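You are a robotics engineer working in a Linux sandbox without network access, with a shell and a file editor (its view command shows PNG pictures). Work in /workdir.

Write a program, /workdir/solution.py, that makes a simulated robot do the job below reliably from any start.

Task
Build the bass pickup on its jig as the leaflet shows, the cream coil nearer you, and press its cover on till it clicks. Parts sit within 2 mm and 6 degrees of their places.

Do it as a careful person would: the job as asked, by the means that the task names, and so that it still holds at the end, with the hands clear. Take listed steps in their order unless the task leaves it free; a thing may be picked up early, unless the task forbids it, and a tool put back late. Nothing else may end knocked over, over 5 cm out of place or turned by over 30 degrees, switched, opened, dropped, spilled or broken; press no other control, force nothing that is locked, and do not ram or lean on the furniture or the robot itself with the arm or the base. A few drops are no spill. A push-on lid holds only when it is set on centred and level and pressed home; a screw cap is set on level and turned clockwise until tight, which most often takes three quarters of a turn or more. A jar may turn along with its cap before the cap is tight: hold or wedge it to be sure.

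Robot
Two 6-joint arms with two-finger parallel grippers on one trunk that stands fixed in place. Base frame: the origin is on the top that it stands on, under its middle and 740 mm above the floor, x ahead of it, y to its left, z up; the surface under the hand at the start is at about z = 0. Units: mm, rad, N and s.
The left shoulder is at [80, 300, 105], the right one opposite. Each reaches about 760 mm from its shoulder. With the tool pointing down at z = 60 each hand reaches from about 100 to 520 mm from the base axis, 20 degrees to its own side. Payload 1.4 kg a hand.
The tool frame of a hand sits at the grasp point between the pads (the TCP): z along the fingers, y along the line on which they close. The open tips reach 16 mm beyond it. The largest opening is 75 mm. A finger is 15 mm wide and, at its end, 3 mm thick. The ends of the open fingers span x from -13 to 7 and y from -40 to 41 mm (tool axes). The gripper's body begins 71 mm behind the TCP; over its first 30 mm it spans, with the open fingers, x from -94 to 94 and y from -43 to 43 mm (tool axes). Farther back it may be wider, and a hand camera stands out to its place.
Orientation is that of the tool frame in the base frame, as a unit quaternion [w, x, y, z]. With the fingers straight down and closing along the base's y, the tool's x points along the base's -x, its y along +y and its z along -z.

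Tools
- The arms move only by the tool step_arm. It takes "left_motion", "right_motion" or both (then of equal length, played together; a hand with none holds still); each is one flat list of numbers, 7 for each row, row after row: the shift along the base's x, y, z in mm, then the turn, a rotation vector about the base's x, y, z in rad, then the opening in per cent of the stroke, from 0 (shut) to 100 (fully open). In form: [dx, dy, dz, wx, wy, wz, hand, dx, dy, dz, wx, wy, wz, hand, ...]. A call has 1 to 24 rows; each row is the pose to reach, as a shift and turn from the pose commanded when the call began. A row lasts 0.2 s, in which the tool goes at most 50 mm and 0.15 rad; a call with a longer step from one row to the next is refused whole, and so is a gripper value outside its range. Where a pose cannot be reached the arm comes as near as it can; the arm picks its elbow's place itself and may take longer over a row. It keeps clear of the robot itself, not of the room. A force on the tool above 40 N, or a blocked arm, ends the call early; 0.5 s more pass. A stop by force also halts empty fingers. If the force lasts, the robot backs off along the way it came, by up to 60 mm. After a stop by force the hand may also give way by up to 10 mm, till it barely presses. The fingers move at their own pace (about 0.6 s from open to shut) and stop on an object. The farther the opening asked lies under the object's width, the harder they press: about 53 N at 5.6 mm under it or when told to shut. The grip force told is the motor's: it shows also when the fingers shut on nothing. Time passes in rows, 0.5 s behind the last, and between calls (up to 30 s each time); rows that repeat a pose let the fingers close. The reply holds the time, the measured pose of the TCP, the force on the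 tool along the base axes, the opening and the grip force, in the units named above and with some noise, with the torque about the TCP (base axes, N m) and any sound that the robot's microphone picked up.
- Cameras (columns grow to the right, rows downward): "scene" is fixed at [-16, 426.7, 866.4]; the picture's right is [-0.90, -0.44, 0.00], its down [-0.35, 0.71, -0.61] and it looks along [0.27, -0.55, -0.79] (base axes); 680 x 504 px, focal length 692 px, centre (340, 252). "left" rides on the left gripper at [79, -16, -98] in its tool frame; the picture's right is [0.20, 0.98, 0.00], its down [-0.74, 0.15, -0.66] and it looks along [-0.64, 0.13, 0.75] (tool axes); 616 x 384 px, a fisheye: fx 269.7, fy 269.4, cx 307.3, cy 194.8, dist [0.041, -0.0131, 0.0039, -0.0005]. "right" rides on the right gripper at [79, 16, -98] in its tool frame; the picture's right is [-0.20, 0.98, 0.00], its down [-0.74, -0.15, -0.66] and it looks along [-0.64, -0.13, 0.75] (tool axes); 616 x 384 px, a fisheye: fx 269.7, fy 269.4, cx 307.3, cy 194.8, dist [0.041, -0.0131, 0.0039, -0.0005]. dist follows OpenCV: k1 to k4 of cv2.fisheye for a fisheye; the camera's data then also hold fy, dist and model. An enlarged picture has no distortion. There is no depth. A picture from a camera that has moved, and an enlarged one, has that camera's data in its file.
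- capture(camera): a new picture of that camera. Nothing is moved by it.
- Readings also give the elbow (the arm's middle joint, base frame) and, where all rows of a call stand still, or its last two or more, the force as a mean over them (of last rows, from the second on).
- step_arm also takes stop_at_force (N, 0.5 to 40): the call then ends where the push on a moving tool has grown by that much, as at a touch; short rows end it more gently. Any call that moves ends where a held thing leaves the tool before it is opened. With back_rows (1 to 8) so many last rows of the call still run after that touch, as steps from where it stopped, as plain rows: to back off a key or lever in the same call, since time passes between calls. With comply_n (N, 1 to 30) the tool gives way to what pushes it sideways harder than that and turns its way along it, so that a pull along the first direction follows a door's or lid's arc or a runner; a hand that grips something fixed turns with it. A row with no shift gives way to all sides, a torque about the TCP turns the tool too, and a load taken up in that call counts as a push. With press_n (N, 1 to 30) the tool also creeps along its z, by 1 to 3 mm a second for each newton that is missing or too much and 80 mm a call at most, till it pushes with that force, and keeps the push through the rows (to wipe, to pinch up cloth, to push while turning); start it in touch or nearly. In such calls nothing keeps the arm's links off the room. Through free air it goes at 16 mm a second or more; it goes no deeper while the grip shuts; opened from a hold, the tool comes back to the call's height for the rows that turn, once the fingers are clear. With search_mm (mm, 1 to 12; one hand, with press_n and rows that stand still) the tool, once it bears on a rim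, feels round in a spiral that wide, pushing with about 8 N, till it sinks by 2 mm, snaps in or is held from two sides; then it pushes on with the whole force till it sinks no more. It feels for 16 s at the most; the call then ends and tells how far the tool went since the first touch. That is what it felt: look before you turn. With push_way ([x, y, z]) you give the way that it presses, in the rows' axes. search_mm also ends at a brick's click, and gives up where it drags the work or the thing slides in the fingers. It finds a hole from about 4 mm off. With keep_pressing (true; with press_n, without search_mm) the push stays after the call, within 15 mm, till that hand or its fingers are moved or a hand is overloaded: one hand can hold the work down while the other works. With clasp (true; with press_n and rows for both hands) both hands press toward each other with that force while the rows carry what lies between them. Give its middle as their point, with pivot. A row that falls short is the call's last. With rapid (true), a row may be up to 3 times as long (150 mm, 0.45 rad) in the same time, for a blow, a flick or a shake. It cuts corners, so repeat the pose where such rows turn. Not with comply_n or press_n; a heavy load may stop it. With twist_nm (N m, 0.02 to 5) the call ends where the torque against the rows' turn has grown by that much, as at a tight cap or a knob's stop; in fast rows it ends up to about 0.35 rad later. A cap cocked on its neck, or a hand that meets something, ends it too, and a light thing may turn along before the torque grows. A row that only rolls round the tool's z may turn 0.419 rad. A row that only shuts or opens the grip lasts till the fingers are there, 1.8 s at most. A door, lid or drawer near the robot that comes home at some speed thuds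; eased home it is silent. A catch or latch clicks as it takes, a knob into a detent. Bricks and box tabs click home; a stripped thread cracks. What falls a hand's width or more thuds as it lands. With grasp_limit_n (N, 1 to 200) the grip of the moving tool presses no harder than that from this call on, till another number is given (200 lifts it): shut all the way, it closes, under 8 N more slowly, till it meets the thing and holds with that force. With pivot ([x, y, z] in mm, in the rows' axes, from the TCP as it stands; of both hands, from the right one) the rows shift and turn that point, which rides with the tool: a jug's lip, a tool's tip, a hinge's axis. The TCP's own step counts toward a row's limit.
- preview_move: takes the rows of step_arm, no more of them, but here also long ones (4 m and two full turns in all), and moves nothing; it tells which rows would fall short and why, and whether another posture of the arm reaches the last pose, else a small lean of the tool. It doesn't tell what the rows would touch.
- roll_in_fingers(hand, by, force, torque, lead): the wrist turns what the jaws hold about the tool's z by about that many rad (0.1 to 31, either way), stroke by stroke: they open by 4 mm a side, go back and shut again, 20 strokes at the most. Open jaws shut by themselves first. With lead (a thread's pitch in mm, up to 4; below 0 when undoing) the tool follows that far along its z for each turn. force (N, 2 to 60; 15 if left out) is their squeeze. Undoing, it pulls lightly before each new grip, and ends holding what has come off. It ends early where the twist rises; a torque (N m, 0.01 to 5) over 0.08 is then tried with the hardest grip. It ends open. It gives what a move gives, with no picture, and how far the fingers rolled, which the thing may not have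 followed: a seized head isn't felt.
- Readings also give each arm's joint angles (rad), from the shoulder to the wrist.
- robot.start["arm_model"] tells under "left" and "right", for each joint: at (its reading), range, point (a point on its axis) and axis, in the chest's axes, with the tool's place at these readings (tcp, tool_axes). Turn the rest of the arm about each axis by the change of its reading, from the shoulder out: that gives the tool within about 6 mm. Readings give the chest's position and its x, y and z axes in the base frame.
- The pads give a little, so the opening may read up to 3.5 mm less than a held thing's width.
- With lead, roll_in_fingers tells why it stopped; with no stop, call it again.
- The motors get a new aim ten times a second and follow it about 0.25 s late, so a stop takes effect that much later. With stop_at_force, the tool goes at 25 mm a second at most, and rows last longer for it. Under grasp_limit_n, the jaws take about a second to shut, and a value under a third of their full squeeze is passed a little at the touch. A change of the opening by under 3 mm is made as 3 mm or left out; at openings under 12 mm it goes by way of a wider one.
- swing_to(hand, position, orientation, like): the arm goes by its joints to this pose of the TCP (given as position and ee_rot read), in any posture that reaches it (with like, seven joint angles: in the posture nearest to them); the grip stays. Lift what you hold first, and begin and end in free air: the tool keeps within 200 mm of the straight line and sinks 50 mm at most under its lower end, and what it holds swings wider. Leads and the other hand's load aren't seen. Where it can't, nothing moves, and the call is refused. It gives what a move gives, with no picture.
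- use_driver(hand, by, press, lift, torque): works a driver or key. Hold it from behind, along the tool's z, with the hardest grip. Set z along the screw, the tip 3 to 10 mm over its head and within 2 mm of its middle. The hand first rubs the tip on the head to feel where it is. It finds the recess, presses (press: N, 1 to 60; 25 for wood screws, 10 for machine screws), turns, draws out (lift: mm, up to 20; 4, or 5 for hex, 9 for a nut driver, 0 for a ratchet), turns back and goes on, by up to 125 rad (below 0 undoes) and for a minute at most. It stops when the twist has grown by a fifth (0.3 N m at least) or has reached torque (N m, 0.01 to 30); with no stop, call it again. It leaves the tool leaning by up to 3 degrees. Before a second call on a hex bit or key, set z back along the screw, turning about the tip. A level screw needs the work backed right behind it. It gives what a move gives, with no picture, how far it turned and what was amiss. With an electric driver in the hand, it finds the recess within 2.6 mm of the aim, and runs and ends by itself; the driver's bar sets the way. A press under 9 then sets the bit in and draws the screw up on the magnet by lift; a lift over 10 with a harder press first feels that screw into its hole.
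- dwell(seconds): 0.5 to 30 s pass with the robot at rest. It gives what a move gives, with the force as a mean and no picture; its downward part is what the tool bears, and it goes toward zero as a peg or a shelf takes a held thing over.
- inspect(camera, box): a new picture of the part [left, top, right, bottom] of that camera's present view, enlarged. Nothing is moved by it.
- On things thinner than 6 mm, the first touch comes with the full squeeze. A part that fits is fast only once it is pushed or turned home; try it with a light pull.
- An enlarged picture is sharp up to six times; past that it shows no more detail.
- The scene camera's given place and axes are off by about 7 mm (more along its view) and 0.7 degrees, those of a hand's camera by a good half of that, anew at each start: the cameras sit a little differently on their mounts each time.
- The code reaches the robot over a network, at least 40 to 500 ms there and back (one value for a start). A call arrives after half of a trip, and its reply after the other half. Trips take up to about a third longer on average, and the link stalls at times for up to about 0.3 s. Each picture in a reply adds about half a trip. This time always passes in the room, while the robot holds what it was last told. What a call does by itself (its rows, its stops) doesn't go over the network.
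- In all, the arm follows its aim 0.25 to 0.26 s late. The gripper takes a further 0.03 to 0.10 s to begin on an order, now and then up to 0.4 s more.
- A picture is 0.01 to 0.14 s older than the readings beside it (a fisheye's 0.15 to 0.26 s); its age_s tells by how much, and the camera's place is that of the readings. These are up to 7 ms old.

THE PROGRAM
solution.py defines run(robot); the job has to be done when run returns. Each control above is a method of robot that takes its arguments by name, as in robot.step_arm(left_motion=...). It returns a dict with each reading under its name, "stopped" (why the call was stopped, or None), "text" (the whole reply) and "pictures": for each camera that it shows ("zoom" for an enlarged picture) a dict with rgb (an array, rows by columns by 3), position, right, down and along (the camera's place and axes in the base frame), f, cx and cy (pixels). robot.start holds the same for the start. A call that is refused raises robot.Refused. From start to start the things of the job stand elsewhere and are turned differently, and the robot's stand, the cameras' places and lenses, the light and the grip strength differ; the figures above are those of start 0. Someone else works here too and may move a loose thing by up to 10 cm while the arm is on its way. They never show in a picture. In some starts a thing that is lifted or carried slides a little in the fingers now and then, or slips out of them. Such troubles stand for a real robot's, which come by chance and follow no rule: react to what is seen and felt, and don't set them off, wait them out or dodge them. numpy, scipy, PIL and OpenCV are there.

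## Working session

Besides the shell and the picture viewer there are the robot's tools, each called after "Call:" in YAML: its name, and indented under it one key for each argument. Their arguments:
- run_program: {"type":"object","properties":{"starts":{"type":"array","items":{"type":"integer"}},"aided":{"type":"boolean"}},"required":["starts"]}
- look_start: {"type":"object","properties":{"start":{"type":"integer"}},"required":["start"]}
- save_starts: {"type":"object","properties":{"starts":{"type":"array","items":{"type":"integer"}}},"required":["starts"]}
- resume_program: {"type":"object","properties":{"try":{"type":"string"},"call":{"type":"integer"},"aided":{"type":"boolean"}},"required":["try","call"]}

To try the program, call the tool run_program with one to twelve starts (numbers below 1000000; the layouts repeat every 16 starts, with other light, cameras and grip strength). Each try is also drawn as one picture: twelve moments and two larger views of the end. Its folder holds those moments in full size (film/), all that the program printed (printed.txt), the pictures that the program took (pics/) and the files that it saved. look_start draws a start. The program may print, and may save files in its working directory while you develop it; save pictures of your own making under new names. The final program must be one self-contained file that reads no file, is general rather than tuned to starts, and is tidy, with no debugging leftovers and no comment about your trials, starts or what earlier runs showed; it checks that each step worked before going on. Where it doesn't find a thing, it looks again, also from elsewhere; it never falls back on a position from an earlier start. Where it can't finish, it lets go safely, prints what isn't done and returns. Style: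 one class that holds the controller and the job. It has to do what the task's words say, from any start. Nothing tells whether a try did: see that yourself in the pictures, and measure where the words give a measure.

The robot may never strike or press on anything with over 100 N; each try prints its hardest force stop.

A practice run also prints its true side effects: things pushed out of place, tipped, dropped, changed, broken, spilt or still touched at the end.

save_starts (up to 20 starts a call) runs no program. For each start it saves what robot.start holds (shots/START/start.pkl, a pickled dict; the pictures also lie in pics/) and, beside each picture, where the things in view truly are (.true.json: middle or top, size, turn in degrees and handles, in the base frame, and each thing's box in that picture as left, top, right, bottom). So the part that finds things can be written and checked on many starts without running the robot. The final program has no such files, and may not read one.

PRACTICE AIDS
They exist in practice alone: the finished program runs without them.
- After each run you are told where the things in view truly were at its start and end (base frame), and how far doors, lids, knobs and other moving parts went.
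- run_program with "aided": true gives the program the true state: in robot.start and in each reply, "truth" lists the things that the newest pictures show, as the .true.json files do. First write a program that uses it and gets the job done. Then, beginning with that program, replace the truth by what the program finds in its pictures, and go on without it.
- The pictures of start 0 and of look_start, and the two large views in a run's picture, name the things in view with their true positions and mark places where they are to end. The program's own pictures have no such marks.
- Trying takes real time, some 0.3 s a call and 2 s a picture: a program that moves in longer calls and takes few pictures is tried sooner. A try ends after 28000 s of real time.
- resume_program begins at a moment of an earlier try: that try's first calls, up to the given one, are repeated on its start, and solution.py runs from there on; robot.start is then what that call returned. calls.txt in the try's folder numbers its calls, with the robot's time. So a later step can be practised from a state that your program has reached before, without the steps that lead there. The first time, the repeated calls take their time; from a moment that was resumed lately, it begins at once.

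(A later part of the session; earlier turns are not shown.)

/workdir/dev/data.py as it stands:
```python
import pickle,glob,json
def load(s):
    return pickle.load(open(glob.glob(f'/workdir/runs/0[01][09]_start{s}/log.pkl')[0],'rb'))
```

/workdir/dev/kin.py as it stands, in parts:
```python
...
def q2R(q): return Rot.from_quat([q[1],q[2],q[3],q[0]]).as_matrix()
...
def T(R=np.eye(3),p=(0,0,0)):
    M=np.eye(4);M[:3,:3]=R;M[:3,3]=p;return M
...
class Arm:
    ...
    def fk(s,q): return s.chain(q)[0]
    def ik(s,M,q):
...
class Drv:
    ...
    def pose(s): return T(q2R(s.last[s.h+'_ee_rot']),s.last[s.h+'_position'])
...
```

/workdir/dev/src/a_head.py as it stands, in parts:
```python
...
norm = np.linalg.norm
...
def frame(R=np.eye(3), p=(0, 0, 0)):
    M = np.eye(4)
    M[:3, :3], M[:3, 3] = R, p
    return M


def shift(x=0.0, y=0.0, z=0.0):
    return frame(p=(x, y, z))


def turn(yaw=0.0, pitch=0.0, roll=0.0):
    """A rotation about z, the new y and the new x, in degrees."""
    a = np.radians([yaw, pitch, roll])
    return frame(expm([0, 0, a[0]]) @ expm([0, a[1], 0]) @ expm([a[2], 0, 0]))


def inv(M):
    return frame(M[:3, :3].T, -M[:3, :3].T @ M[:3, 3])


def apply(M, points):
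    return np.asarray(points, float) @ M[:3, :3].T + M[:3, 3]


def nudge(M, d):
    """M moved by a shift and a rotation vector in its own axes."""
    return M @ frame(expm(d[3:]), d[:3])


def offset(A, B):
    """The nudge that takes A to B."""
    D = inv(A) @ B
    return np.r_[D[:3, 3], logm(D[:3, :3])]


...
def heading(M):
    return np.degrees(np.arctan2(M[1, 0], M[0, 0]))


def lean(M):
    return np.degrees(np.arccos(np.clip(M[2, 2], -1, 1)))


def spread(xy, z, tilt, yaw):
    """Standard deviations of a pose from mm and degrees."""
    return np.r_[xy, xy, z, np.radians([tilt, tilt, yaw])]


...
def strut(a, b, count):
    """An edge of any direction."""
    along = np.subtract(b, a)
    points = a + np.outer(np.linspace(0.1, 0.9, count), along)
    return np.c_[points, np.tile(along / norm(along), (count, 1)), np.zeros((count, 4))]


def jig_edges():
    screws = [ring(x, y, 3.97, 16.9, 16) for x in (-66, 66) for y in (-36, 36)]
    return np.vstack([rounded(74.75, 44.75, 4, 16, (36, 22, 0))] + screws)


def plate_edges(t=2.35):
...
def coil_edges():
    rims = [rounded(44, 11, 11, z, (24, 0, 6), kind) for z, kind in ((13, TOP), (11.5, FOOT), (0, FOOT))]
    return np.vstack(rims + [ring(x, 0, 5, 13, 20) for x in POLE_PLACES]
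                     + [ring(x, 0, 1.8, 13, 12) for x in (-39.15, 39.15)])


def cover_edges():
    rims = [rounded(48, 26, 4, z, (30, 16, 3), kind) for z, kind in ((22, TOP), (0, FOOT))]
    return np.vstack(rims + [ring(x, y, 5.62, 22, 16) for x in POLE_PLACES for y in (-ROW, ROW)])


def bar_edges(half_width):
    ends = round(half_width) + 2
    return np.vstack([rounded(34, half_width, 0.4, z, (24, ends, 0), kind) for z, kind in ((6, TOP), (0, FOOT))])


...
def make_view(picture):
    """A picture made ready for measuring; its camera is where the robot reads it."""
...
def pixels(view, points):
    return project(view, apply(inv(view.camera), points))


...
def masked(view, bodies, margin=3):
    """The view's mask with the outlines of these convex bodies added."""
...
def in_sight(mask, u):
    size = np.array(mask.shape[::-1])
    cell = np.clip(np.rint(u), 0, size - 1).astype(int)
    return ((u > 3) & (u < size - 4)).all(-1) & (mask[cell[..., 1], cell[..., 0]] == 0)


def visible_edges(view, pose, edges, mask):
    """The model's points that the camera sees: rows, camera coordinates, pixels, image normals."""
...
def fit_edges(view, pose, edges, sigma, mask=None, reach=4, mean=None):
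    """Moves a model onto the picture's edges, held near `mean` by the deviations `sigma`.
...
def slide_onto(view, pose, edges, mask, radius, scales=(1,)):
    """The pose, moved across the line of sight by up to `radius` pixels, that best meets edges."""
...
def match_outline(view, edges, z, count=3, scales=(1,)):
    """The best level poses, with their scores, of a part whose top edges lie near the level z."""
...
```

```bash
cd /workdir
cat > dev/t4.py <<'E'
import sys,time,pickle; sys.path.insert(0,'/workdir/dev')
from data import *
exec(open('dev/src/a_head.py').read())
from kin import Arm,q2R,J
np.set_printoptions(precision=2,suppress=True,linewidth=200)
V=np.array([[5.43,-.03,-1.96],[5.67,2.77,-.84],[5.93,7.65,-29.06],[6.3,26.72,-75.12],[-5.18,.08,-1.64],[-17.75,.09,-15.49],[-34.17,1.2,-33.59]])
def fingers(w):
    o=[]
    for s in (-1,1):
        f=[strut(V[1],V[2],16),strut(V[2],V[2]+.75*(V[3]-V[2]),14),strut(V[0]*.8+V[1]*.2,V[0]*.2+V[1]*.8,2)]
        if w>(10 if s<0 else 70): f+=[strut(V[0],V[4],6),strut(V[4],V[5],8),strut(V[5],V[6],12)]
        f=np.vstack(f);f[:,1]+=w/2;f[:,[1,4]]*=s;o.append(f)
    return np.vstack(o)
E=jig_edges();out={}
def root(info,floor): return np.linalg.cholesky(np.linalg.inv(np.linalg.inv(info+np.eye(6)*1e-3)+np.diag(floor**2))).T
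for s in range(32,48):
    st,log=load(s);L=[l for l in log if l.get('kind') in('survey','cal')];A=Arm(st,'right')
    hand=lambda r:frame(q2R(r['right_ee_rot']),r['right_position'])
    Vs=[make_view(l['pic']) for l in L];bel=inv(hand(L[0]['reading'])@shift(z=16))@Vs[0].camera
    for v,l in zip(Vs,L): v.q=A.ik(hand(l['reading']),np.array(l['reading']['right_joint angles'])[J])[0]
    F=[l for l in log if l.get('kind')=='finger'];fo=[];mount=bel
    for j in (4,1,0):
        v=make_view(F[j]['pic']);v.camera=mount;M=fingers(F[j]['reading']['right_opening'] if j else -2.22);P=np.eye(4)
        if j==4: P=slide_onto(v,P,M,v.mask,60,np.arange(.88,1.13,.02))
        r=fit_edges(v,P,M,spread(4,4,.4,.4),reach=6 if j==4 else 3);mount=inv(r.pose)@mount;fo.append((inv(mount),root(r.information*4,spread(.03,.03,.05,.05)),r.share))
    sc,P=match_outline(Vs[10],E,16,1,(.95,1,1.05))[0];Jg=fit_edges(Vs[10],P,E,spread(10,10,4,5),reach=9).pose
    Jg=shift(*Jg[:2,3])@turn(heading(Jg));x=np.zeros(14)
    cam=lambda q,x:A.fk(q+np.r_[0,x[:5]])@shift(z=16)@nudge(bel,x[5:11])
    jig=lambda x:nudge(Jg,[x[11],x[12],0,0,0,x[13]])
    for it in range(2):
        obs=[]
        for v in Vs:
            v.camera=cam(v.q,x);P=jig(x)
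            if len(visible_edges(v,P,E,v.mask)[0])<120: continue
            if it==0: P=slide_onto(v,P,E,v.mask,44,(.95,1,1.05))
            r=fit_edges(v,P,E,spread(10,10,4,5),reach=9 if it==0 else 3)
            if r.share>.8: obs.append((v.q,inv(v.camera)@r.pose,root(r.information,spread(.6,.4,.15,.15))))
        def res(x): return np.concatenate([W@offset(cam(q,x)@C,jig(x)) for q,C,W in obs]+[W@offset(nudge(bel,x[5:11])@C,np.eye(4)) for C,W,_ in fo]+[x[:5]/np.radians([.4,1,1.3,1.3,3]),x[5:8]/5,x[8:11]/.006])
        r=least_squares(res,x,x_scale='jac',loss='soft_l1');x=r.x
    raw=np.array([offset(cam(q,x)@C,jig(x)) for q,C,W in obs])*[1,1,1,57,57,57]
    m=nudge(bel,x[5:11]);cov=np.sqrt(np.diag(np.linalg.inv(r.jac.T@r.jac)))
    print(s,len(obs),'off',np.degrees(x[:5]),'mount',m[:3,3],np.degrees(x[8:11]),'jig',jig(x)[:2,3],'%.1f'%heading(jig(x)),'rms',raw.std(0)[:3],'f',[round(float(f[2]),2) for f in fo],np.abs(r.fun[-29:-11]).max().round(1))
    out[s]=(x,m,jig(x),[cam(v.q,x) for v in Vs])
    if s in (33,40,46):
        st,log=pickle.load(open(f'runs/011_start{s}/log.pkl','rb'))
        for l in log:
            if l.get('kind') in('tpic','zpic'):
                v=make_view(l['pic']);q=A.ik(hand(l['reading']),np.array(l['reading']['right_joint angles'])[J])[0];v.camera=cam(q,x)
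                r=fit_edges(v,jig(x),E,spread(2,2,.3,.3),reach=6);G=v.camera@inv(m);print('   ',l['kind'],'kin z %.2f'%(G[2,3]-16),'vis',(inv(r.pose)@G)[:3,3]-[0,0,16],r.share)
print(cov*np.r_[[57]*5,1,1,1,57,57,57,1,1,57])
pickle.dump(out,open('dev/t4.pkl','wb'))
E
python3 dev/t4.py
```

```text
32 9 off [ 0.12  0.21 -1.41  1.76  1.26] mount [  81.42   19.87 -121.17] [ 0.24 -0.24 -0.31] jig [224.05 -84.02] 89.4 rms [0.39 0.56 0.57] f [1.0, 1.0, 0.97] 2.3
33 8 off [-0.3   1.04  0.13  0.19 -1.09] mount [  71.87   14.89 -107.66] [-0.07  0.24  0.33] jig [ 262.25 -133.66] 89.9 rms [0.51 0.35 0.68] f [1.0, 1.0, 0.97] 1.7
    zpic kin z 17.44 vis [19.16  1.7  17.34] 0.8796992481203008
    zpic kin z 9.18 vis [19.23  1.69  9.05] 0.8538461538461538
    tpic kin z 0.55 vis [19.42  1.45  0.26] 0.84375
    tpic kin z 0.15 vis [19.33  1.45  0.26] 0.828125
34 8 off [-0.03  0.58 -0.38 -1.13 -1.3 ] mount [  75.69   15.35 -110.8 ] [ 0.13 -0.07 -0.04] jig [ 265.42 -130.59] 90.2 rms [0.5  0.54 0.68] f [1.0, 1.0, 0.97] 0.5
35 7 off [ 0.07  1.32  1.11 -0.54 -2.25] mount [  74.1    21.41 -108.26] [ 0.06  0.21 -0.12] jig [255.69 -83.07] 90.2 rms [0.82 0.85 0.89] f [0.97, 0.99, 0.97] 1.3
36 8 off [ 0.35  0.71  0.71  0.8  -4.09] mount [  78.58   16.83 -116.88] [-0.14  0.46  0.04] jig [263.04 -85.25] 89.5 rms [0.64 0.69 0.57] f [1.0, 1.0, 0.97] 3.3
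37 8 off [-0.    0.78  0.73  0.33 -0.49] mount [  86.08   21.34 -120.25] [0.34 0.21 0.15] jig [ 260.47 -132.15] 90.0 rms [0.56 0.51 0.5 ] f [1.0, 1.0, 0.97] 1.0
38 8 off [-0.17  0.85 -2.06  0.21  5.39] mount [  80.78   11.34 -118.53] [-0.42 -0.15 -0.14] jig [ 272.59 -128.94] 89.7 rms [0.76 0.39 0.78] f [0.99, 1.0, 0.97] 1.3
39 8 off [-0.18  1.03  1.47  0.62 -1.94] mount [  80.43   17.79 -118.75] [-0.32 -0.06  0.22] jig [ 256.61 -133.45] 89.9 rms [0.52 0.56 0.47] f [1.0, 1.0, 0.97] 4.9
40 8 off [-0.12  0.05 -3.03  2.21 -3.66] mount [  74.95   18.25 -111.1 ] [0.14 0.07 0.25] jig [ 280.65 -139.1 ] 89.6 rms [0.51 0.29 0.2 ] f [1.0, 1.0, 0.95] 0.9
    zpic kin z 18.54 vis [35.    0.74 18.5 ] 0.9565217391304348
    zpic kin z 10.83 vis [35.2   0.62 11.07] 0.9217391304347826
    tpic kin z 0.16 vis [35.03  0.9   0.21] 0.8956521739130435
    tpic kin z -0.27 vis [35.06  0.9   0.15] 0.9217391304347826
41 7 off [-0.03  0.7  -1.    0.32  3.02] mount [  77.91   16.89 -119.49] [-0.32 -0.17 -0.23] jig [268.25 -79.89] 89.8 rms [0.57 0.57 0.43] f [1.0, 1.0, 0.97] 0.6
42 8 off [-0.19  1.12  0.08  0.38  2.52] mount [  76.82   17.03 -118.08] [-0.18  0.1   0.19] jig [ 262.28 -131.65] 89.8 rms [0.74 0.51 0.65] f [1.0, 1.0, 0.97] 1.3
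43 8 off [-0.16  1.04  0.04 -0.48  1.29] mount [  81.43   17.59 -116.77] [-0.2  -0.06  0.02] jig [ 262.06 -180.09] 89.9 rms [0.56 0.37 0.37] f [1.0, 1.0, 0.98] 1.5
44 8 off [ 0.26  0.47 -1.56 -0.28  0.48] mount [  77.68   13.73 -112.94] [-0.27  0.15  0.06] jig [220.84 -81.17] 90.1 rms [0.34 0.62 0.55] f [0.98, 1.0, 0.97] 0.9
45 8 off [-0.49  1.29  0.89  1.81  1.77] mount [  80.33   19.34 -117.29] [ 0.17  0.08 -0.18] jig [ 259.21 -134.54] 89.3 rms [0.69 0.33 0.69] f [1.0, 1.0, 0.97] 2.2
46 6 off [ 0.    0.77 -0.24 -0.57 -1.28] mount [  76.33   15.14 -119.39] [-0.48  0.   -0.23] jig [ 213.81 -132.27] 89.8 rms [0.41 0.43 0.33] f [1.0, 1.0, 0.97] 1.6
    zpic kin z 16.06 vis [52.71 29.17 15.16] 0.9705882352941176
    zpic kin z 7.50 vis [52.82 29.37  6.45] 0.94
    tpic kin z 1.13 vis [53.35 29.15  0.17] 0.9292929292929293
    tpic kin z 0.73 vis [53.31 29.16  0.17] 0.9191919191919192
47 7 off [ 0.55  0.71  0.04  1.74 -0.8 ] mount [  80.39   20.16 -115.78] [ 0.2  -0.22 -0.39] jig [ 164.67 -133.48] 89.4 rms [0.43 0.29 0.64] f [1.0, 1.0, 0.97] 1.2
[0.27 0.23 0.13 0.17 0.27 0.14 0.12 0.07 0.05 0.06 0.05 0.89 0.71 0.28]
```

```bash
cd /workdir
cat >> dev/data.py <<'E'
import numpy as np
NAMES={'base plate':'plate','bar magnet':'magnet','maple spacer':'spacer','cream coil':'cream','black coil':'black','pole piece':'pole','pickup cover':'cover'}
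def truth(s):
    out=[]
    def add(ts):
        for t in ts or []:
            if not any(o['name']==t['name'] and np.linalg.norm(np.subtract(o['centre'],t['centre']))<6 for o in out): out.append(t)
    st,log=load(s);add(st['truth'])
    for l in log: add(l.get('truth'))
    for k in (s%16,s%16+16):
        for f in glob.glob(f'/workdir/shots/{k}/pics/*.true.json'): add(json.load(open(f))['things'])
    return out
E
cat > dev/t5.py <<'E'
import sys,pickle; sys.path.insert(0,'/workdir/dev')
from data import *
T={}
for s in range(32,48):
    t=truth(s);T[s]=t
    f=lambda o:'%d,%d,%d'%tuple(o['centre'])+('/%d'%o['yaw'] if o['name']!='pole piece' or o['centre'][2] in(5,13) else '')+('t%d'%o['tilt'] if o.get('tilt') else '')
    print(s%16,' '.join('%s:'%n[:3]+' '.join(f(o) for o in t if NAMES.get(o['name'])==n) for n in('plate','cream','black','cover','pole')),sum(o['name']=='pole piece' for o in t),[(o['name'][:9],o['centre'][:2]) for o in t if o['name'] in('leaflet','pickup parts board') and o['centre'][1]<200])
print([o for o in T[32] if o['name'] in('leaflet','pickup parts board')])
pickle.dump(T,open('dev/truth.pkl','wb'))
E
python3 dev/t5.py
```

```text
0 pla:242,90,20/85 cre:252,71,7/-64 bla:64,-106,7/-37 cov:203,-267,11/57 pol:272,-239,12 439,-23,12 329,-58,20 459,-191,12 464,-294,12 410,130,12 456,28,12 234,-188,12 8 [('pickup pa', [367.0, -82.0])]
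1 pla:165,-193,7/61 cre:294,-21,7/-15 bla:135,-39,7/60 cov:190,-335,11/-44 pol:498,-358,12 394,81,12 508,-114,12 501,-215,12 503,-183,12 377,-354,12 189,-58,12 319,-273,12 8 [('pickup pa', [417.0, -132.0])]
2 pla:230,98,20/-152t1 cre:292,53,7/142 bla:194,106,7/-62 cov:287,-298,11/15 pol:344,-104,12 437,-356,12 373,-256,20 275,-239,12 207,-254,12 145,-241,12 491,7,12 190,-95,12 8 [('pickup pa', [417.0, -132.0])]
3 pla:201,64,7/77 cre:144,-149,7/-144 bla:319,81,7/-89 cov:323,-239,11/75 pol:294,-183,5/-14t90 426,-354,12 421,-250,20 215,-23,12 412,-143,20 224,-181,12 338,-313,12 181,-320,12 8 [('pickup pa', [463.0, -115.0])]
4 pla:439,87,19/-74t10 cre:310,70,7/-64 bla:148,-152,7/155 cov:208,-270,11/-83 pol:419,-321,12 492,-205,12 227,-165,12 519,-84,12 238,115,12 246,-194,12 262,-239,12 280,-285,12 8 [('pickup pa', [417.0, -82.0])]
5 pla:482,85,21/-111t2 cre:261,51,7/-99 bla:153,68,7/38 cov:187,-326,11/-133 pol:278,-279,12 197,-41,12 282,-331,12 297,-21,12 240,-236,12 135,-14,12 406,-125,20 362,-372,12 8 [('pickup pa', [444.0, -114.0])]
6 pla:439,-14,22/-90 cre:190,-182,7/120 bla:311,37,7/-91 cov:67,-108,11/-36 pol:274,-281,12 445,-384,12 407,-371,12 326,-232,12 254,47,12 209,-92,12 517,-159,12 175,-311,12 8 [('pickup pa', [417.0, -132.0])]
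7 pla:440,-13,22/-89 cre:82,-88,7/18 bla:160,59,7/-107 cov:212,-297,11/-118 pol:322,-262,12 161,-62,12 369,-249,20 189,-99,12 446,-337,5/0t90 451,-363,12 369,-130,20 385,-159,20 8 [('pickup pa', [420.0, -132.0])]
8 pla:150,15,7/-56 cre:241,28,7/-33 bla:175,-79,7/29 cov:187,-340,11/174 pol:175,-140,12 502,-302,12 246,-267,12 495,-80,12 325,-245,12 482,73,12 489,-21,12 134,-207,12 8 [('pickup pa', [417.0, -132.0])]
9 pla:177,62,20/163 cre:277,77,7/-121 bla:161,38,7/-106 cov:125,-120,11/-140 pol:493,-265,5/-90t90 206,-229,12 335,-22,12 248,-232,12 215,-68,12 364,-308,12 301,-187,12 506,68,12 8 [('pickup pa', [417.0, -82.0])]
10 pla:133,7,14/-15t9 cre:126,-151,7/-7 bla:142,-39,7/-167 cov:247,-351,11/-162 pol:368,-261,20 320,-138,12 509,-300,12 502,-204,12 391,-70,20 321,-235,12 374,-107,20 162,-192,12 8 [('pickup pa', [417.0, -132.0])]
11 pla:461,-58,15/-88t18 cre:75,-114,7/149 bla:163,-236,7/135 cov:343,-424,11/-172 pol:366,-339,20 187,-169,12 419,-433,12 505,-245,12 462,-236,20 266,-77,12 502,-361,12 248,-312,12 8 [('pickup pa', [400.0, -178.0])]
12 pla:454,-231,11/-89t9 cre:114,109,7/-96 bla:98,-85,7/-46 cov:352,-347,11/-178 pol:288,89,5/91t90 310,-211,20 387,32,20 166,-261,12 468,17,12 151,-185,12 226,66,12 272,-286,12 8 [('pickup pa', [367.0, -82.0])]
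13 pla:266,16,16/-104t11 cre:298,34,7/-82 bla:151,-34,7/-161 cov:174,-227,11/149 pol:460,-80,20 366,-250,20 345,-71,12 521,-99,12 169,-152,12 399,-371,12 508,30,12 524,-58,12 8 [('pickup pa', [417.0, -132.0])]
14 pla:180,73,14/179t7 cre:239,21,7/-87 bla:86,-60,7/-170 cov:223,-325,11/-99 pol:161,-11,12 226,-244,12 301,-103,20 127,-113,12 402,-278,20 157,-269,12 376,25,20 467,-139,12 8 [('pickup pa', [341.0, -100.0])]
15 pla:185,16,7/-179 cre:416,-259,7/-88 bla:8,-88,7/27 cov:202,-297,11/-94 pol:351,-354,12 338,-78,20 110,-238,12 424,-78,12 16,-149,12 257,-248,20 309,-167,20 -19,-149,12 8 [('leaflet', [541.0, -132.0]), ('pickup pa', [317.0, -132.0])]
[{'name': 'pickup parts board', 'centre': [367.0, -82.0, 8.0], 'size': [380.0, 124.0, 15.0], 'yaw': -90.0, 'tilt': 0, 'foot_top_z': [0.0, 15.0]}]
```

```bash
cd /workdir; cat > dev/off.py <<'E'
import sys,time,pickle; sys.path.insert(0,'/workdir/dev')
from data import *
exec(open('/workdir/dev/src/a_head.py').read())
np.set_printoptions(precision=2,suppress=True,linewidth=200)
CAL=pickle.load(open('/workdir/dev/t4.pkl','rb'));TR=pickle.load(open('/workdir/dev/truth.pkl','rb'))
def hand_bodies(w):
    sec=[((-5.5,5.8),2.8,0),((-30,6),7.7,-29),((-60,6.3),19,-56),((-97,7),27,-70),((-97,8),28,-82)]
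    o=[]
    for s in (-1,1):
        P=[[(x,s*(w/2+v),z) for x in xs for v in (0,t)] for xs,t,z in sec]
        o+=[np.array(a+b) for a,b in zip(P,P[1:])]
    return o+[np.array(list(product((-92,9),(-45,45),(-75,-100))),float)]
def views(s,kinds=('survey',)):
    st,log=load(s);L=[l for l in log if l.get('kind') in('survey','cal')];x,m,jig,cams=CAL[s];o=[]
    for l,c in zip(L,cams):
        if l['kind'] not in kinds: continue
        v=make_view(l['pic']);v.camera=c;v.mask=masked(v,[apply(c@inv(m),b) for b in hand_bodies(0)]);o.append(v)
    return o,jig
def draw(v,items,k=1):
    im=cv2.resize(v.rgb[:,:,::-1],None,fx=k,fy=k,interpolation=cv2.INTER_CUBIC)
    for P,E,col in items:
        if callable(E): E=E(inv(P)@v.camera)
        for p in visible_edges(v,P,E,v.mask)[2]: cv2.circle(im,tuple(np.rint(((p+.5)*k-.5)*16).astype(int)),12,col,-1,cv2.LINE_AA,4)
    return im
def mosaic(V,z=8):
    g=np.stack(np.meshgrid(np.arange(220,-500,-1.),np.arange(620,-70,-1.),[z]),-1)[:,:,0][...,[1,0,2]];best=np.zeros(g.shape[:2]);im=np.zeros(g.shape,np.uint8)
    for v in V:
        u=pixels(v,g).astype(np.float32);d=norm(g-v.camera[:3,3],axis=2);w=in_sight(v.mask,u)*(apply(inv(v.camera),g)[...,2]>1)*v.camera[2,3]/d**3
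        c=cv2.remap(v.rgb,u[...,0],u[...,1],cv2.INTER_LINEAR);im[w>best]=c[w>best];best=np.maximum(best,w)
    return im[:,:,::-1]
E
cat > dev/s4.py <<'E'
exec(open('/workdir/dev/off.py').read())
o=[mosaic(views(s,('survey','cal'))[0]) for s in map(int,sys.argv[1:])]
cv2.imwrite('v/a.png',cv2.resize(np.vstack([np.hstack(o[i:i+3]) for i in range(0,len(o),3)]),None,fx=.8,fy=.8,interpolation=cv2.INTER_AREA))
E
python3 dev/s4.py 35 36 37 43 44 47
```

```text
(no output)
```

View /workdir/v/a.png

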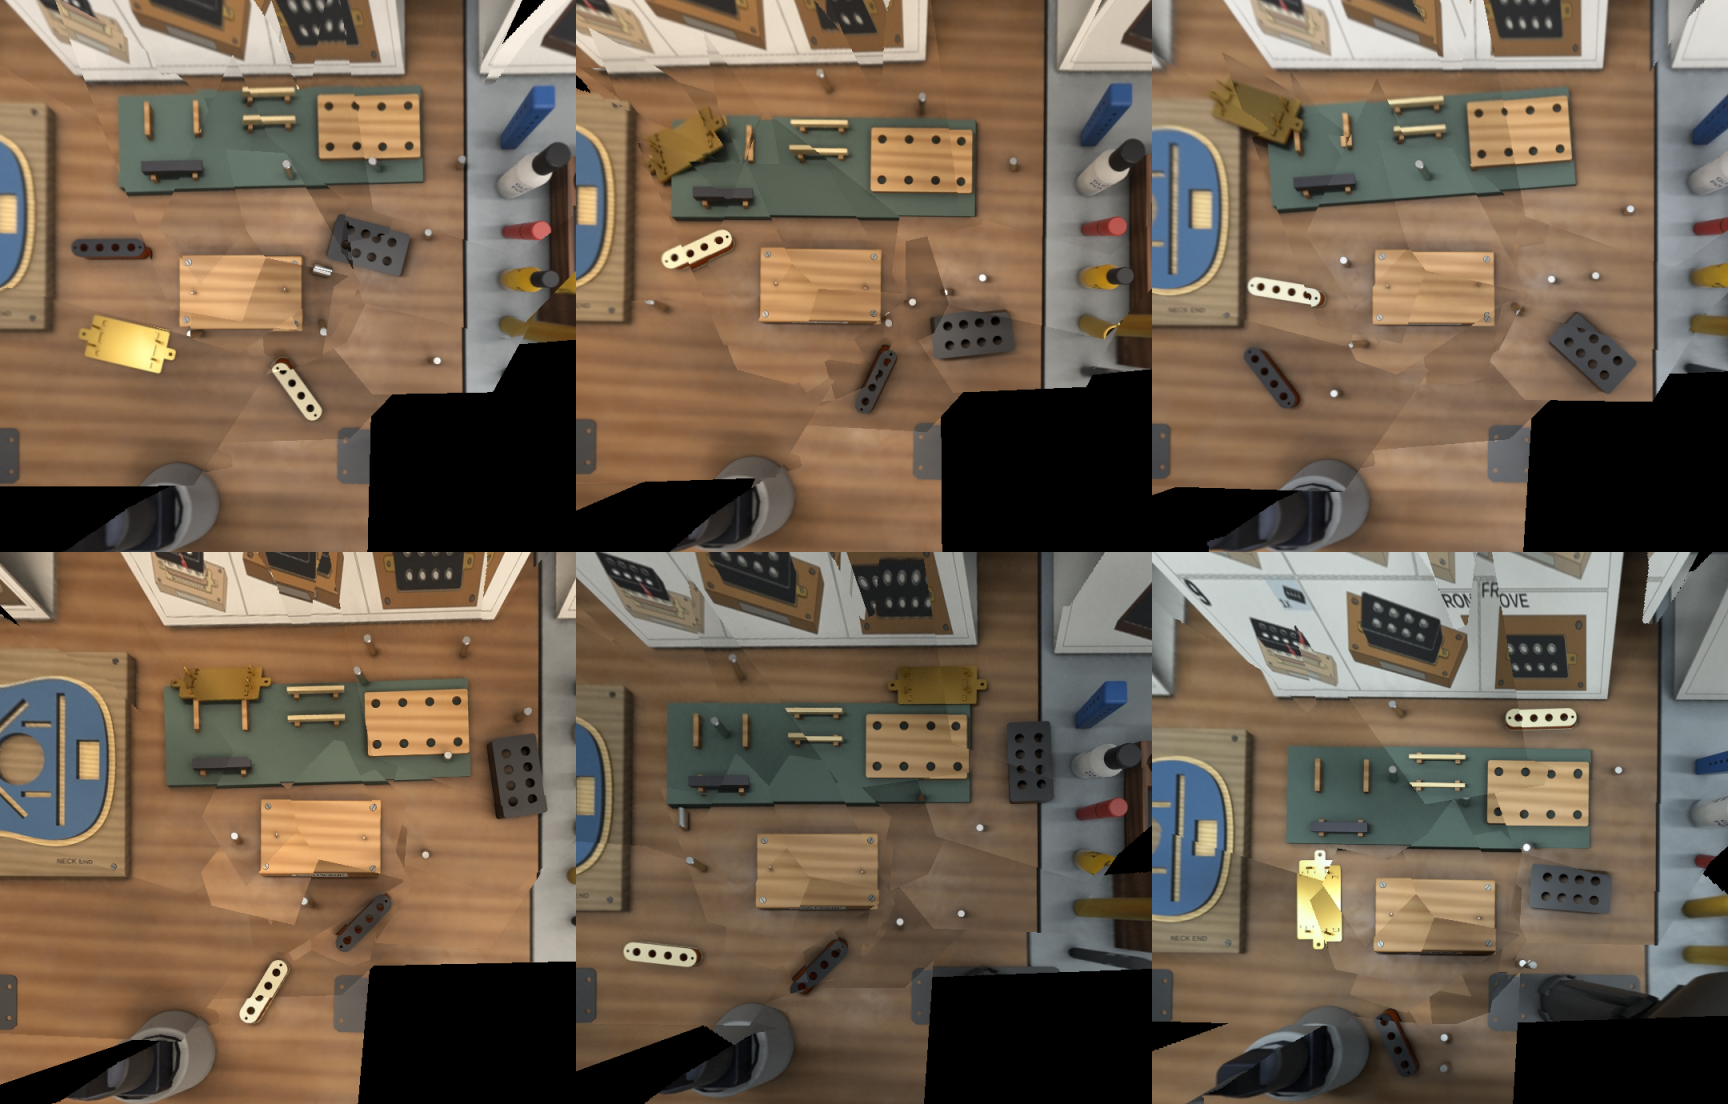

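```bash
cd /workdir; cat > dev/t6.py <<'E'
exec(open('/workdir/dev/off.py').read())
import multiprocessing as mp
def grid(x,y,z): return np.array(list(product(np.linspace(-x,x,9),y,[z])))
M=dict(plate=(plate_edges(),9,grid(28,(-18,0,18),2.35)),coil=(coil_edges(),15,grid(33,(-8,8),13)),cover=(cover_edges(),24,grid(42,(-22,0,22),22)),magnet=(bar_edges(6),19,grid(30,(-2,2),6)),spacer=(bar_edges(2.5),19,grid(30,(0,),6)))
def paint(v,P,pts):
    u=pixels(v,apply(P,pts));u=np.rint(u[in_sight(v.mask,u)]).astype(int)
    return np.median(v.rgb[u[:,1],u[:,0]],0) if len(u) else np.zeros(3)
def one(s):
    V,jig=views(s);out=[]
    for k,v in enumerate(V):
        for n,(E,z,pts) in M.items():
            for sc,P in match_outline(v,E,z,4):
                if n=='plate': r=max((fit_edges(v,P@turn(0,0,a),E,spread(5,7,7,4),reach=6) for a in(-14,0,14)),key=lambda r:r.share)
                else: r=fit_edges(v,P,E,spread(4,3,1,3),reach=3)
                out.append((n,k,sc,r.pose,r.share,r.count,paint(v,r.pose,pts),v.f/norm(r.pose[:3,3]-v.camera[:3,3])))
    return out,[paint(v,jig,grid(50,(-30,0,30),16)) for v in V]
t=time.time()
with mp.Pool(2) as p: R=dict(zip(range(32,48),p.map(one,range(32,48))))
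print(time.time()-t);pickle.dump(R,open('dev/t6.pkl','wb'))
E
python3 dev/t6.py
cat > dev/t7.py <<'E'
exec(open('/workdir/dev/off.py').read())
R=pickle.load(open('dev/t6.pkl','rb'))
for name,tn in (('plate',['plate']),('coil',['cream']),('coil',['black']),('cover',['cover']),('magnet',['magnet']),('spacer',['spacer'])):
  print('==',name,tn)
  for s in range(32,48):
    out,jc=R[s];T=[o for o in TR[s] if NAMES.get(o['name']) in tn];Ta=[o for o in TR[s] if NAMES.get(o['name']) in (('cream','black') if name=='coil' else tn)]
    ok=lambda c,T:any(norm(c[3][:2,3]-o['centre'][:2])<(22 if s in(38,40) else 16) and abs((heading(c[3])-o['yaw']+90)%180-90)<12 for o in T)
    C=[c for c in out if c[0]==name];g=sorted([c for c in C if ok(c,T)],key=lambda c:-c[4]*c[5]);b=sorted([c for c in C if not ok(c,Ta)],key=lambda c:-c[4]*c[5])
    f=lambda c:'%.2f/%.2f/%d(%d %d %d)'%(c[2],c[4],c[5],*c[6])
    if s%2==0 or name=='plate': print(s%16,len(g),*map(f,g[:2]),'| F',*map(f,b[:2]))
E
python3 dev/t7.py
```

```text
70.42146348953247
== plate ['plate']
0 5 0.35/0.86/190(135 107 52) 0.42/0.79/190(163 131 63) | F 0.26/0.64/215(121 102 77) 0.30/0.59/207(67 87 111)
1 4 0.60/1.00/154(255 255 188) 0.36/1.00/129(236 198 101) | F 0.33/0.66/208(113 126 159) 0.26/0.64/214(157 124 54)
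2 5 0.32/0.78/214(158 127 66) 0.34/0.87/143(189 154 76) | F 0.33/0.69/199(105 120 143) 0.33/0.74/187(56 55 56)
3 6 0.37/0.87/215(164 131 65) 0.35/0.95/177(167 134 65) | F 0.30/0.68/200(130 132 147) 0.23/0.61/214(135 103 43)
4 0 | F 0.30/0.66/214(133 115 138) 0.25/0.63/214(140 103 40)
5 0 | F 0.30/0.62/215(84 116 151) 0.27/0.69/186(196 151 107)
6 3 0.57/0.77/215(164 135 66) 0.36/0.79/200(161 129 61) | F 0.34/0.68/214(91 115 150) 0.33/0.78/179(44 45 46)
7 3 0.39/0.82/200(140 112 56) 0.50/0.76/215(127 104 53) | F 0.31/0.70/199(71 94 113) 0.32/0.64/214(84 95 129)
8 5 0.53/0.96/214(196 164 78) 0.45/0.99/199(163 136 65) | F 0.24/0.67/215(117 102 80) 0.24/0.64/214(86 66 25)
9 4 0.36/0.84/199(172 137 65) 0.51/0.83/198(246 205 103) | F 0.30/0.67/214(109 113 134) 0.27/0.65/214(130 96 39)
10 4 0.60/0.90/196(139 109 49) 0.32/0.87/199(123 95 44) | F 0.35/0.80/198(106 96 57) 0.31/0.73/214(79 102 126)
11 0 | F 0.34/0.70/211(106 110 126) 0.40/0.65/214(63 59 55)
12 4 0.34/0.96/199(97 77 34) 0.36/0.94/202(99 79 34) | F 0.34/0.70/214(32 33 34) 0.32/0.66/212(66 81 98)
13 5 0.33/0.80/214(255 252 137) 0.44/0.89/174(238 197 101) | F 0.28/0.61/214(206 163 76) 0.27/0.60/213(237 183 130)
14 4 0.41/0.82/211(210 171 88) 0.42/0.84/192(200 163 84) | F 0.27/0.67/211(64 63 63) 0.30/0.64/209(163 123 87)
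15 5 0.41/0.93/214(149 131 67) 0.51/0.99/199(206 181 94) | F 0.35/0.67/215(41 44 46) 0.32/0.63/214(138 135 110)
== coil ['cream']
0 0 | F 0.30/0.57/244(38 36 35) 0.23/0.57/241(71 82 73)
2 3 0.65/0.65/240(255 245 210) 0.60/0.67/224(255 255 224) | F 0.23/0.56/240(250 196 139) 0.23/0.49/244(84 61 34)
4 5 0.64/0.64/244(240 225 180) 0.66/0.64/241(255 242 194) | F 0.36/0.55/236(95 89 85) 0.28/0.54/240(143 110 76)
6 8 0.64/1.00/234(221 215 181) 0.63/1.00/232(254 253 226) | F 0.41/0.77/242(60 61 62) 0.40/0.70/242(67 68 70)
8 9 0.64/0.78/238(222 213 175) 0.64/0.75/240(234 226 185) | F 0.31/0.53/238(191 154 105) 0.40/0.57/220(219 211 171)
10 4 0.63/1.00/238(217 203 163) 0.63/1.00/176(204 189 150) | F 0.39/0.68/235(216 202 163) 0.33/0.65/242(84 56 36)
12 3 0.54/0.71/198(184 180 151) 0.64/0.71/194(205 200 168) | F 0.37/0.64/238(66 69 69) 0.37/0.63/240(67 69 68)
14 7 0.61/0.73/244(255 255 254) 0.58/0.77/220(255 255 255) | F 0.38/0.66/240(133 132 132) 0.38/0.63/240(92 91 91)
== coil ['black']
0 4 0.52/0.78/234(76 75 74) 0.51/0.81/186(57 55 56) | F 0.30/0.57/244(38 36 35) 0.23/0.57/241(71 82 73)
2 0 | F 0.23/0.56/240(250 196 139) 0.23/0.49/244(84 61 34)
4 3 0.59/0.83/238(90 85 81) 0.53/0.84/221(65 62 59) | F 0.36/0.55/236(95 89 85) 0.28/0.54/240(143 110 76)
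6 7 0.63/1.00/243(64 65 66) 0.59/1.00/242(65 66 67) | F 0.41/0.77/242(60 61 62) 0.40/0.70/242(67 68 70)
8 5 0.56/0.99/238(68 69 69) 0.55/0.98/194(58 59 59) | F 0.31/0.53/238(191 154 105) 0.40/0.57/220(219 211 171)
10 4 0.51/0.98/242(57 56 53) 0.49/0.98/240(58 57 55) | F 0.39/0.68/235(216 202 163) 0.33/0.65/242(84 56 36)
12 2 0.55/0.98/236(53 55 57) 0.59/0.96/238(65 67 69) | F 0.37/0.64/238(66 69 69) 0.37/0.63/240(67 69 68)
14 3 0.60/1.00/238(131 129 131) 0.61/0.97/238(91 90 92) | F 0.38/0.66/240(133 132 132) 0.38/0.63/240(92 91 91)
== cover ['cover']
0 2 0.53/0.92/232(64 63 62) 0.57/0.64/240(59 57 58) | F 0.32/0.68/282(37 35 34) 0.30/0.66/232(68 66 65)
2 3 0.62/0.92/240(57 57 58) 0.52/0.94/219(104 103 103) | F 0.28/0.65/277(46 45 43) 0.34/0.64/232(112 110 102)
4 4 0.59/0.81/232(66 63 60) 0.55/0.80/232(76 72 68) | F 0.27/0.55/283(154 139 133) 0.27/0.53/267(140 135 131)
6 5 0.66/1.00/264(91 92 93) 0.66/1.00/233(57 57 58) | F 0.38/0.69/264(96 96 95) 0.35/0.71/232(60 60 61)
8 2 0.50/1.00/223(62 63 62) 0.31/0.91/172(62 63 63) | F 0.35/0.71/263(64 65 63) 0.23/0.54/267(80 92 62)
10 4 0.61/1.00/265(71 68 65) 0.49/1.00/193(72 69 66) | F 0.40/0.69/264(81 77 71) 0.23/0.55/266(199 153 98)
12 4 0.51/0.99/282(31 33 34) 0.55/0.99/234(41 43 45) | F 0.30/0.70/282(31 33 35) 0.27/0.69/283(29 30 30)
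14 1 0.62/1.00/232(103 101 102) | F 0.40/0.65/283(66 64 64) 0.34/0.69/232(106 104 100)
== magnet ['magnet']
0 2 0.52/0.88/96(62 61 64) 0.45/0.83/96(57 56 58) | F 0.49/0.79/96(160 154 145) 0.47/0.81/88(76 87 78)
2 5 0.58/1.00/96(79 78 82) 0.55/0.95/96(78 77 81) | F 0.55/0.92/88(178 159 118) 0.48/0.79/92(233 199 140)
4 3 0.51/0.98/96(72 69 69) 0.55/0.96/96(78 74 73) | F 0.53/0.88/96(220 194 143) 0.47/0.96/79(95 69 43)
6 3 0.63/1.00/96(71 72 76) 0.58/0.99/96(70 71 75) | F 0.54/0.89/96(147 136 105) 0.60/0.88/96(177 163 125)
8 3 0.60/0.99/96(63 64 67) 0.56/0.97/96(67 68 70) | F 0.47/0.83/96(140 121 92) 0.49/0.81/96(193 169 119)
10 2 0.58/0.99/96(62 60 61) 0.60/0.90/88(66 63 63) | F 0.58/0.90/96(161 141 102) 0.48/0.89/96(207 197 179)
12 2 0.59/0.99/96(62 64 69) 0.53/0.95/96(56 58 62) | F 0.51/0.86/96(118 112 85) 0.53/0.82/96(110 100 73)
14 2 0.61/0.99/96(117 117 124) 0.57/0.99/96(116 115 122) | F 0.53/0.89/96(200 189 157) 0.51/0.90/86(153 157 160)
== spacer ['spacer']
0 8 0.74/0.98/84(217 193 144) 0.74/0.96/84(207 182 134) | F 0.64/0.89/75(28 29 24) 0.63/0.84/80(146 112 76)
2 7 0.76/1.00/80(227 203 150) 0.73/0.99/80(255 233 178) | F 0.66/0.91/80(34 35 28) 0.65/0.87/84(34 35 27)
4 7 0.75/0.96/84(237 211 158) 0.78/0.94/84(253 221 160) | F 0.66/0.97/79(29 27 19) 0.65/0.86/84(31 29 20)
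6 7 0.77/0.99/84(250 235 184) 0.75/0.99/84(252 231 179) | F 0.68/0.90/80(198 195 187) 0.72/0.92/75(216 213 203)
8 9 0.77/0.96/84(227 208 160) 0.74/1.00/80(210 190 139) | F 0.70/0.93/80(58 41 19) 0.67/0.89/80(72 30 8)
10 7 0.71/1.00/84(223 194 142) 0.77/0.99/84(221 198 148) | F 0.66/0.87/84(226 215 198) 0.60/0.85/80(88 61 38)
12 8 0.76/0.99/84(180 166 123) 0.72/0.98/84(189 177 137) | F 0.64/0.96/77(19 21 18) 0.67/0.84/76(29 32 27)
14 7 0.71/0.99/84(255 255 242) 0.72/0.98/84(255 254 217) | F 0.68/0.91/80(107 47 21) 0.70/0.79/82(50 49 48)
```

```bash
cd /workdir; cat > dev/t8.py <<'E'
exec(open('/workdir/dev/off.py').read())
R=pickle.load(open('dev/t6.pkl','rb'));o=[]
for s,name,tn,E in ((34,'coil','cream',coil_edges()),(40,'coil','cream',coil_edges()),(36,'cover','cover',cover_edges()),(34,'plate','plate',plate_edges())):
    V,_=views(s);T=[o for o in TR[s] if NAMES.get(o['name'])==tn][0]
    c=max([c for c in R[s][0] if c[0]==name and norm(c[3][:2,3]-T['centre'][:2])<22],key=lambda c:c[4]*c[5]);v=V[c[1]];u=(pixels(v,c[3][:3,3])*5).astype(int)
    print(c[3][:3,3],lean(c[3]),T['centre'],T['size'])
    o.append(cv2.getRectSubPix(draw(v,[(c[3],E,(0,255,0))],5),(700,560),tuple(map(float,u))))
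cv2.imwrite('v/a.png',np.vstack([np.hstack(o[:2]),np.hstack(o[2:])]))
E
python3 dev/t8.py
```

```text
[291.36  55.01   3.95] 0.6756071711274442 [292.0, 53.0, 7.0] [88.0, 22.0, 13.0]
[256.74  20.34   0.73] 1.1046627046963398 [241.0, 28.0, 7.0] [88.0, 22.0, 13.0]
[ 203.37 -274.     -2.14] 0.19297901360414024 [208.0, -270.0, 11.0] [96.0, 52.0, 22.0]
[233.68 105.73   7.47] 3.7767526644325744 [230.0, 98.0, 20.0] [124.0, 54.0, 14.0]
```

View /workdir/v/a.png

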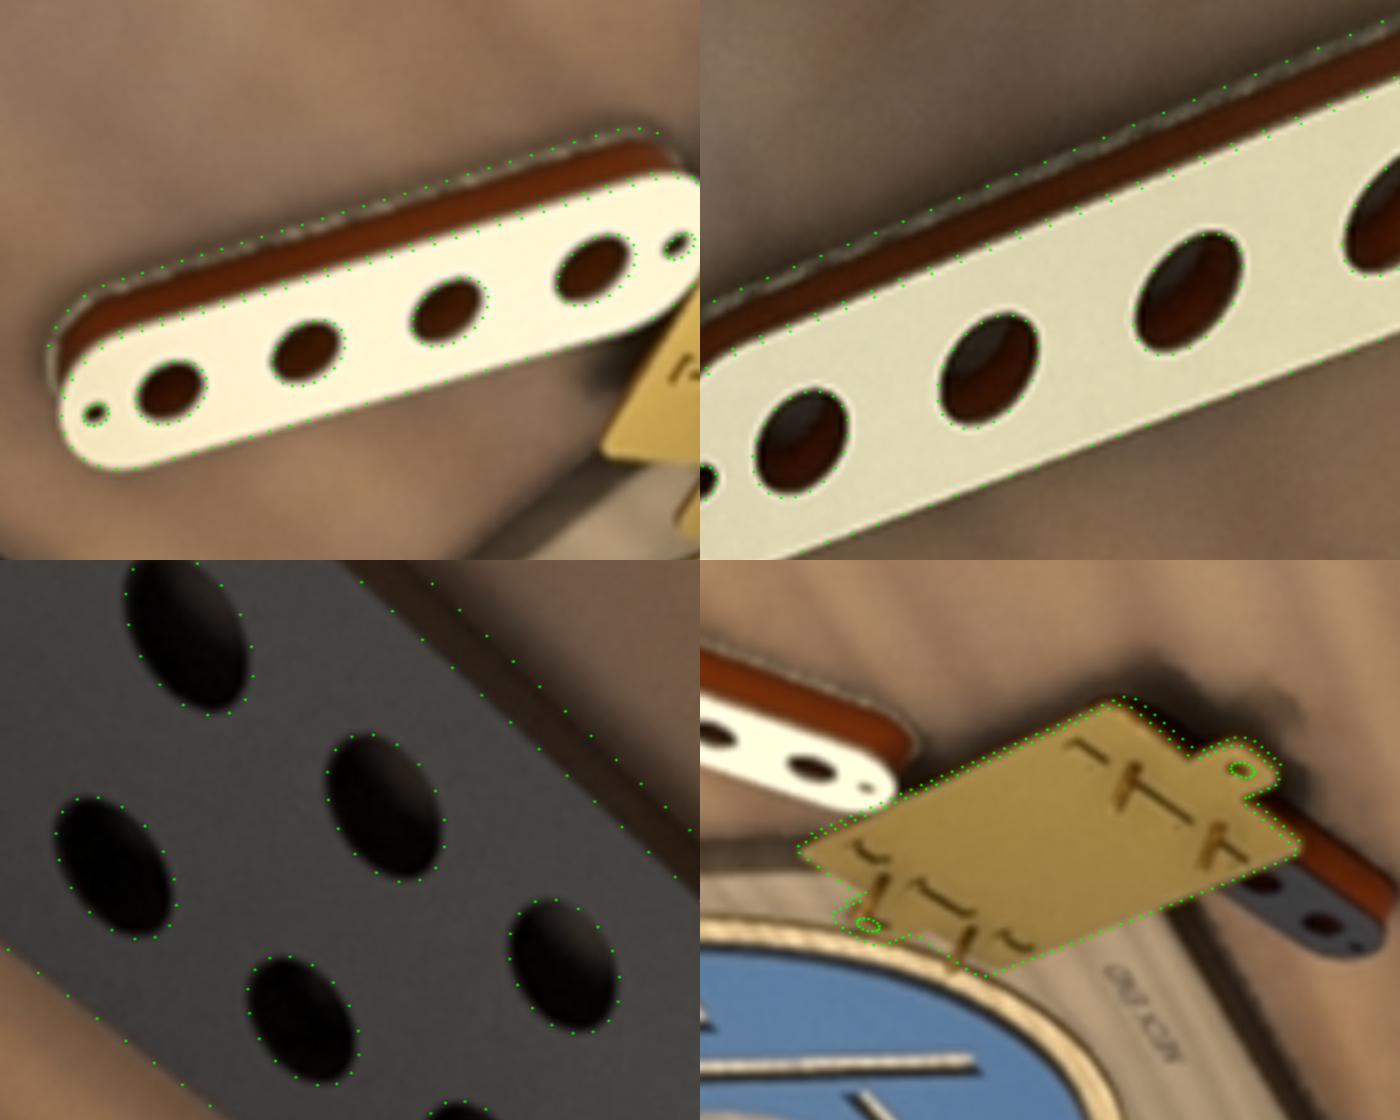

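```bash
cd /workdir; cat > dev/t9.py <<'E'
exec(open('/workdir/dev/off.py').read())
from kin import Arm,J
st,log=load(33);A=Arm(st,'right');m=CAL[33][1].copy();m[:3,3]=[79,16,-114]
DOWN=np.diag([-1.,1,-1,1])
G=np.array([(x,y,20) for x in range(-40,560,20) for y in range(-460,160,20)],float);r=norm(G[:,:2]-[60,-300],axis=1)
G=G[(r>75)&(r<610)&(norm(G[:,:2],axis=1)>65)&~((G[:,0]<150)&(G[:,1]<-290))&~((G[:,0]<100)&(G[:,1]<-200))&~((G[:,0]<60)&(G[:,1]>0))]
C=[]
for r in (170,210,250,290,330,370,410,440):
  for rel in (-105,-75,-45,0,45,75,105):
    for tilt in (0,10,20):
      for z in (170,150,135,120):
        H=shift(60+r,-300,z)@turn(0,-tilt)@turn(rel)@DOWN
        q,e=A.ik(H@shift(z=-16),np.array([0,.4,1.4,1.3,1.57,-np.radians(rel)*-1]))
        if e<.1 and (q>A.rng[:,0]+.05).all() and (q<A.rng[:,1]-.05).all(): break
      else: continue
      for az in range(-20,121,10):
        Ha=shift(60,-300)@turn(az)@shift(-60,300)@H
        pts=apply(Ha,[[0,0,0],[95,16,-115],[-97,45,-75],[-97,-45,-75],[-44,0,-180]])
        if norm(pts[:,:2],axis=1).min()<115 or Ha[0,3]>490 or norm(pts[:,:2]-[60,-300],axis=1).min()<105: continue
        v=Record(camera=Ha@m,f=325.7,centre=np.array([306.,399]),mask=np.zeros((616,616),np.uint8));v.mask=masked(v,[apply(Ha,b) for b in hand_bodies(0)],20)
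        u=pixels(v,G);ok=in_sight(v.mask,u)&(u>25).all(1)&(u<590).all(1);d=G-v.camera[:3,3];D=norm(d,axis=1);c=-d[:,2]/D
        C.append(((r,az,rel,tilt,z),ok*np.clip((325*c/D-.55)/.45,0,1)))
Q=np.array([c[1] for c in C]);print(A.rng.T,len(C))
def val(S): 
    s=np.sort(Q[S],0)[::-1];return (np.sqrt(s[0]).sum()+.6*np.sqrt(s[1]).sum()) if len(S)>1 else s.sum()
for N in (10,12):
    S=[]
    for i in range(N): S.append(max(range(len(C)),key=lambda k:val(S+[k])))
    for rep in range(3):
        for i in range(N): S[i]=max(range(len(C)),key=lambda k:val(S[:i]+S[i+1:]+[k]))
    s=np.sort(Q[S],0)[::-1];print(N,sorted([C[k][0] for k in S],key=lambda c:c[1]),(s[0]>.3).mean(),(s[1]>.3).mean(),(s[1]>0).mean(),G[s[0]<.3][:,:2].astype(int).tolist())
E
time python3 dev/t9.py
```

```text
[[-2.58 -1.54  0.03 -1.54  0.03 -2.06]
 [ 3.02  2.06  3.05  1.54  3.11  2.06]] 938
10 [(290, -20, -75, 10, 170), (210, -10, 0, 0, 150), (410, 0, 0, 10, 135), (440, 20, -45, 10, 120), (370, 40, -75, 10, 170), (440, 40, -75, 10, 135), (170, 50, 45, 0, 135), (370, 70, -75, 0, 120), (410, 70, 75, 10, 150), (170, 90, -75, 10, 150)] 0.9986559139784946 0.8844086021505376 0.9516129032258065 [[540, -460]]
12 [(330, -20, -75, 0, 135), (210, -10, 0, 0, 150), (410, 0, 0, 10, 135), (410, 10, -45, 10, 150), (210, 30, 0, 0, 150), (440, 30, -75, 10, 135), (370, 40, -75, 10, 170), (440, 40, -75, 10, 135), (410, 70, 75, 10, 150), (410, 70, 45, 10, 150), (170, 90, -75, 20, 170), (170, 90, -75, 0, 135)] 1.0 0.956989247311828 0.9865591397849462 []
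real	0m5.712s
user	0m5.781s
sys	0m0.044s
```

```bash
cd /workdir; cat > dev/t10.py <<'E'
exec(open('/workdir/dev/off.py').read())
rows=[]
for s,idx in ((35,0),(39,4),(41,0),(44,0),(44,1),(44,4),(32,5),(45,0),(46,6),(47,4),(36,3),(33,0)):
    V,_=views(s,('survey','cal'));T=[o for o in TR[s] if o['name']=='pole piece'][idx];o=[]
    for v in sorted(V,key=lambda v:norm(v.camera[:3,3]-T['centre'])):
        u=pixels(v,np.array(T['centre'],float))
        if in_sight(v.mask,u) and apply(inv(v.camera),T['centre'])[2]>0: o.append(cv2.resize(cv2.getRectSubPix(v.rgb[:,:,::-1].copy(),(64,64),tuple(map(float,u))),(160,160),interpolation=cv2.INTER_CUBIC))
    rows.append(np.hstack((o+[np.zeros((160,160,3),np.uint8)]*5)[:5]))
cv2.imwrite('v/a.png',np.hstack([np.vstack(rows[:6]),np.vstack(rows[6:])]))
E
python3 dev/t10.py
```

```text
(no output)
```

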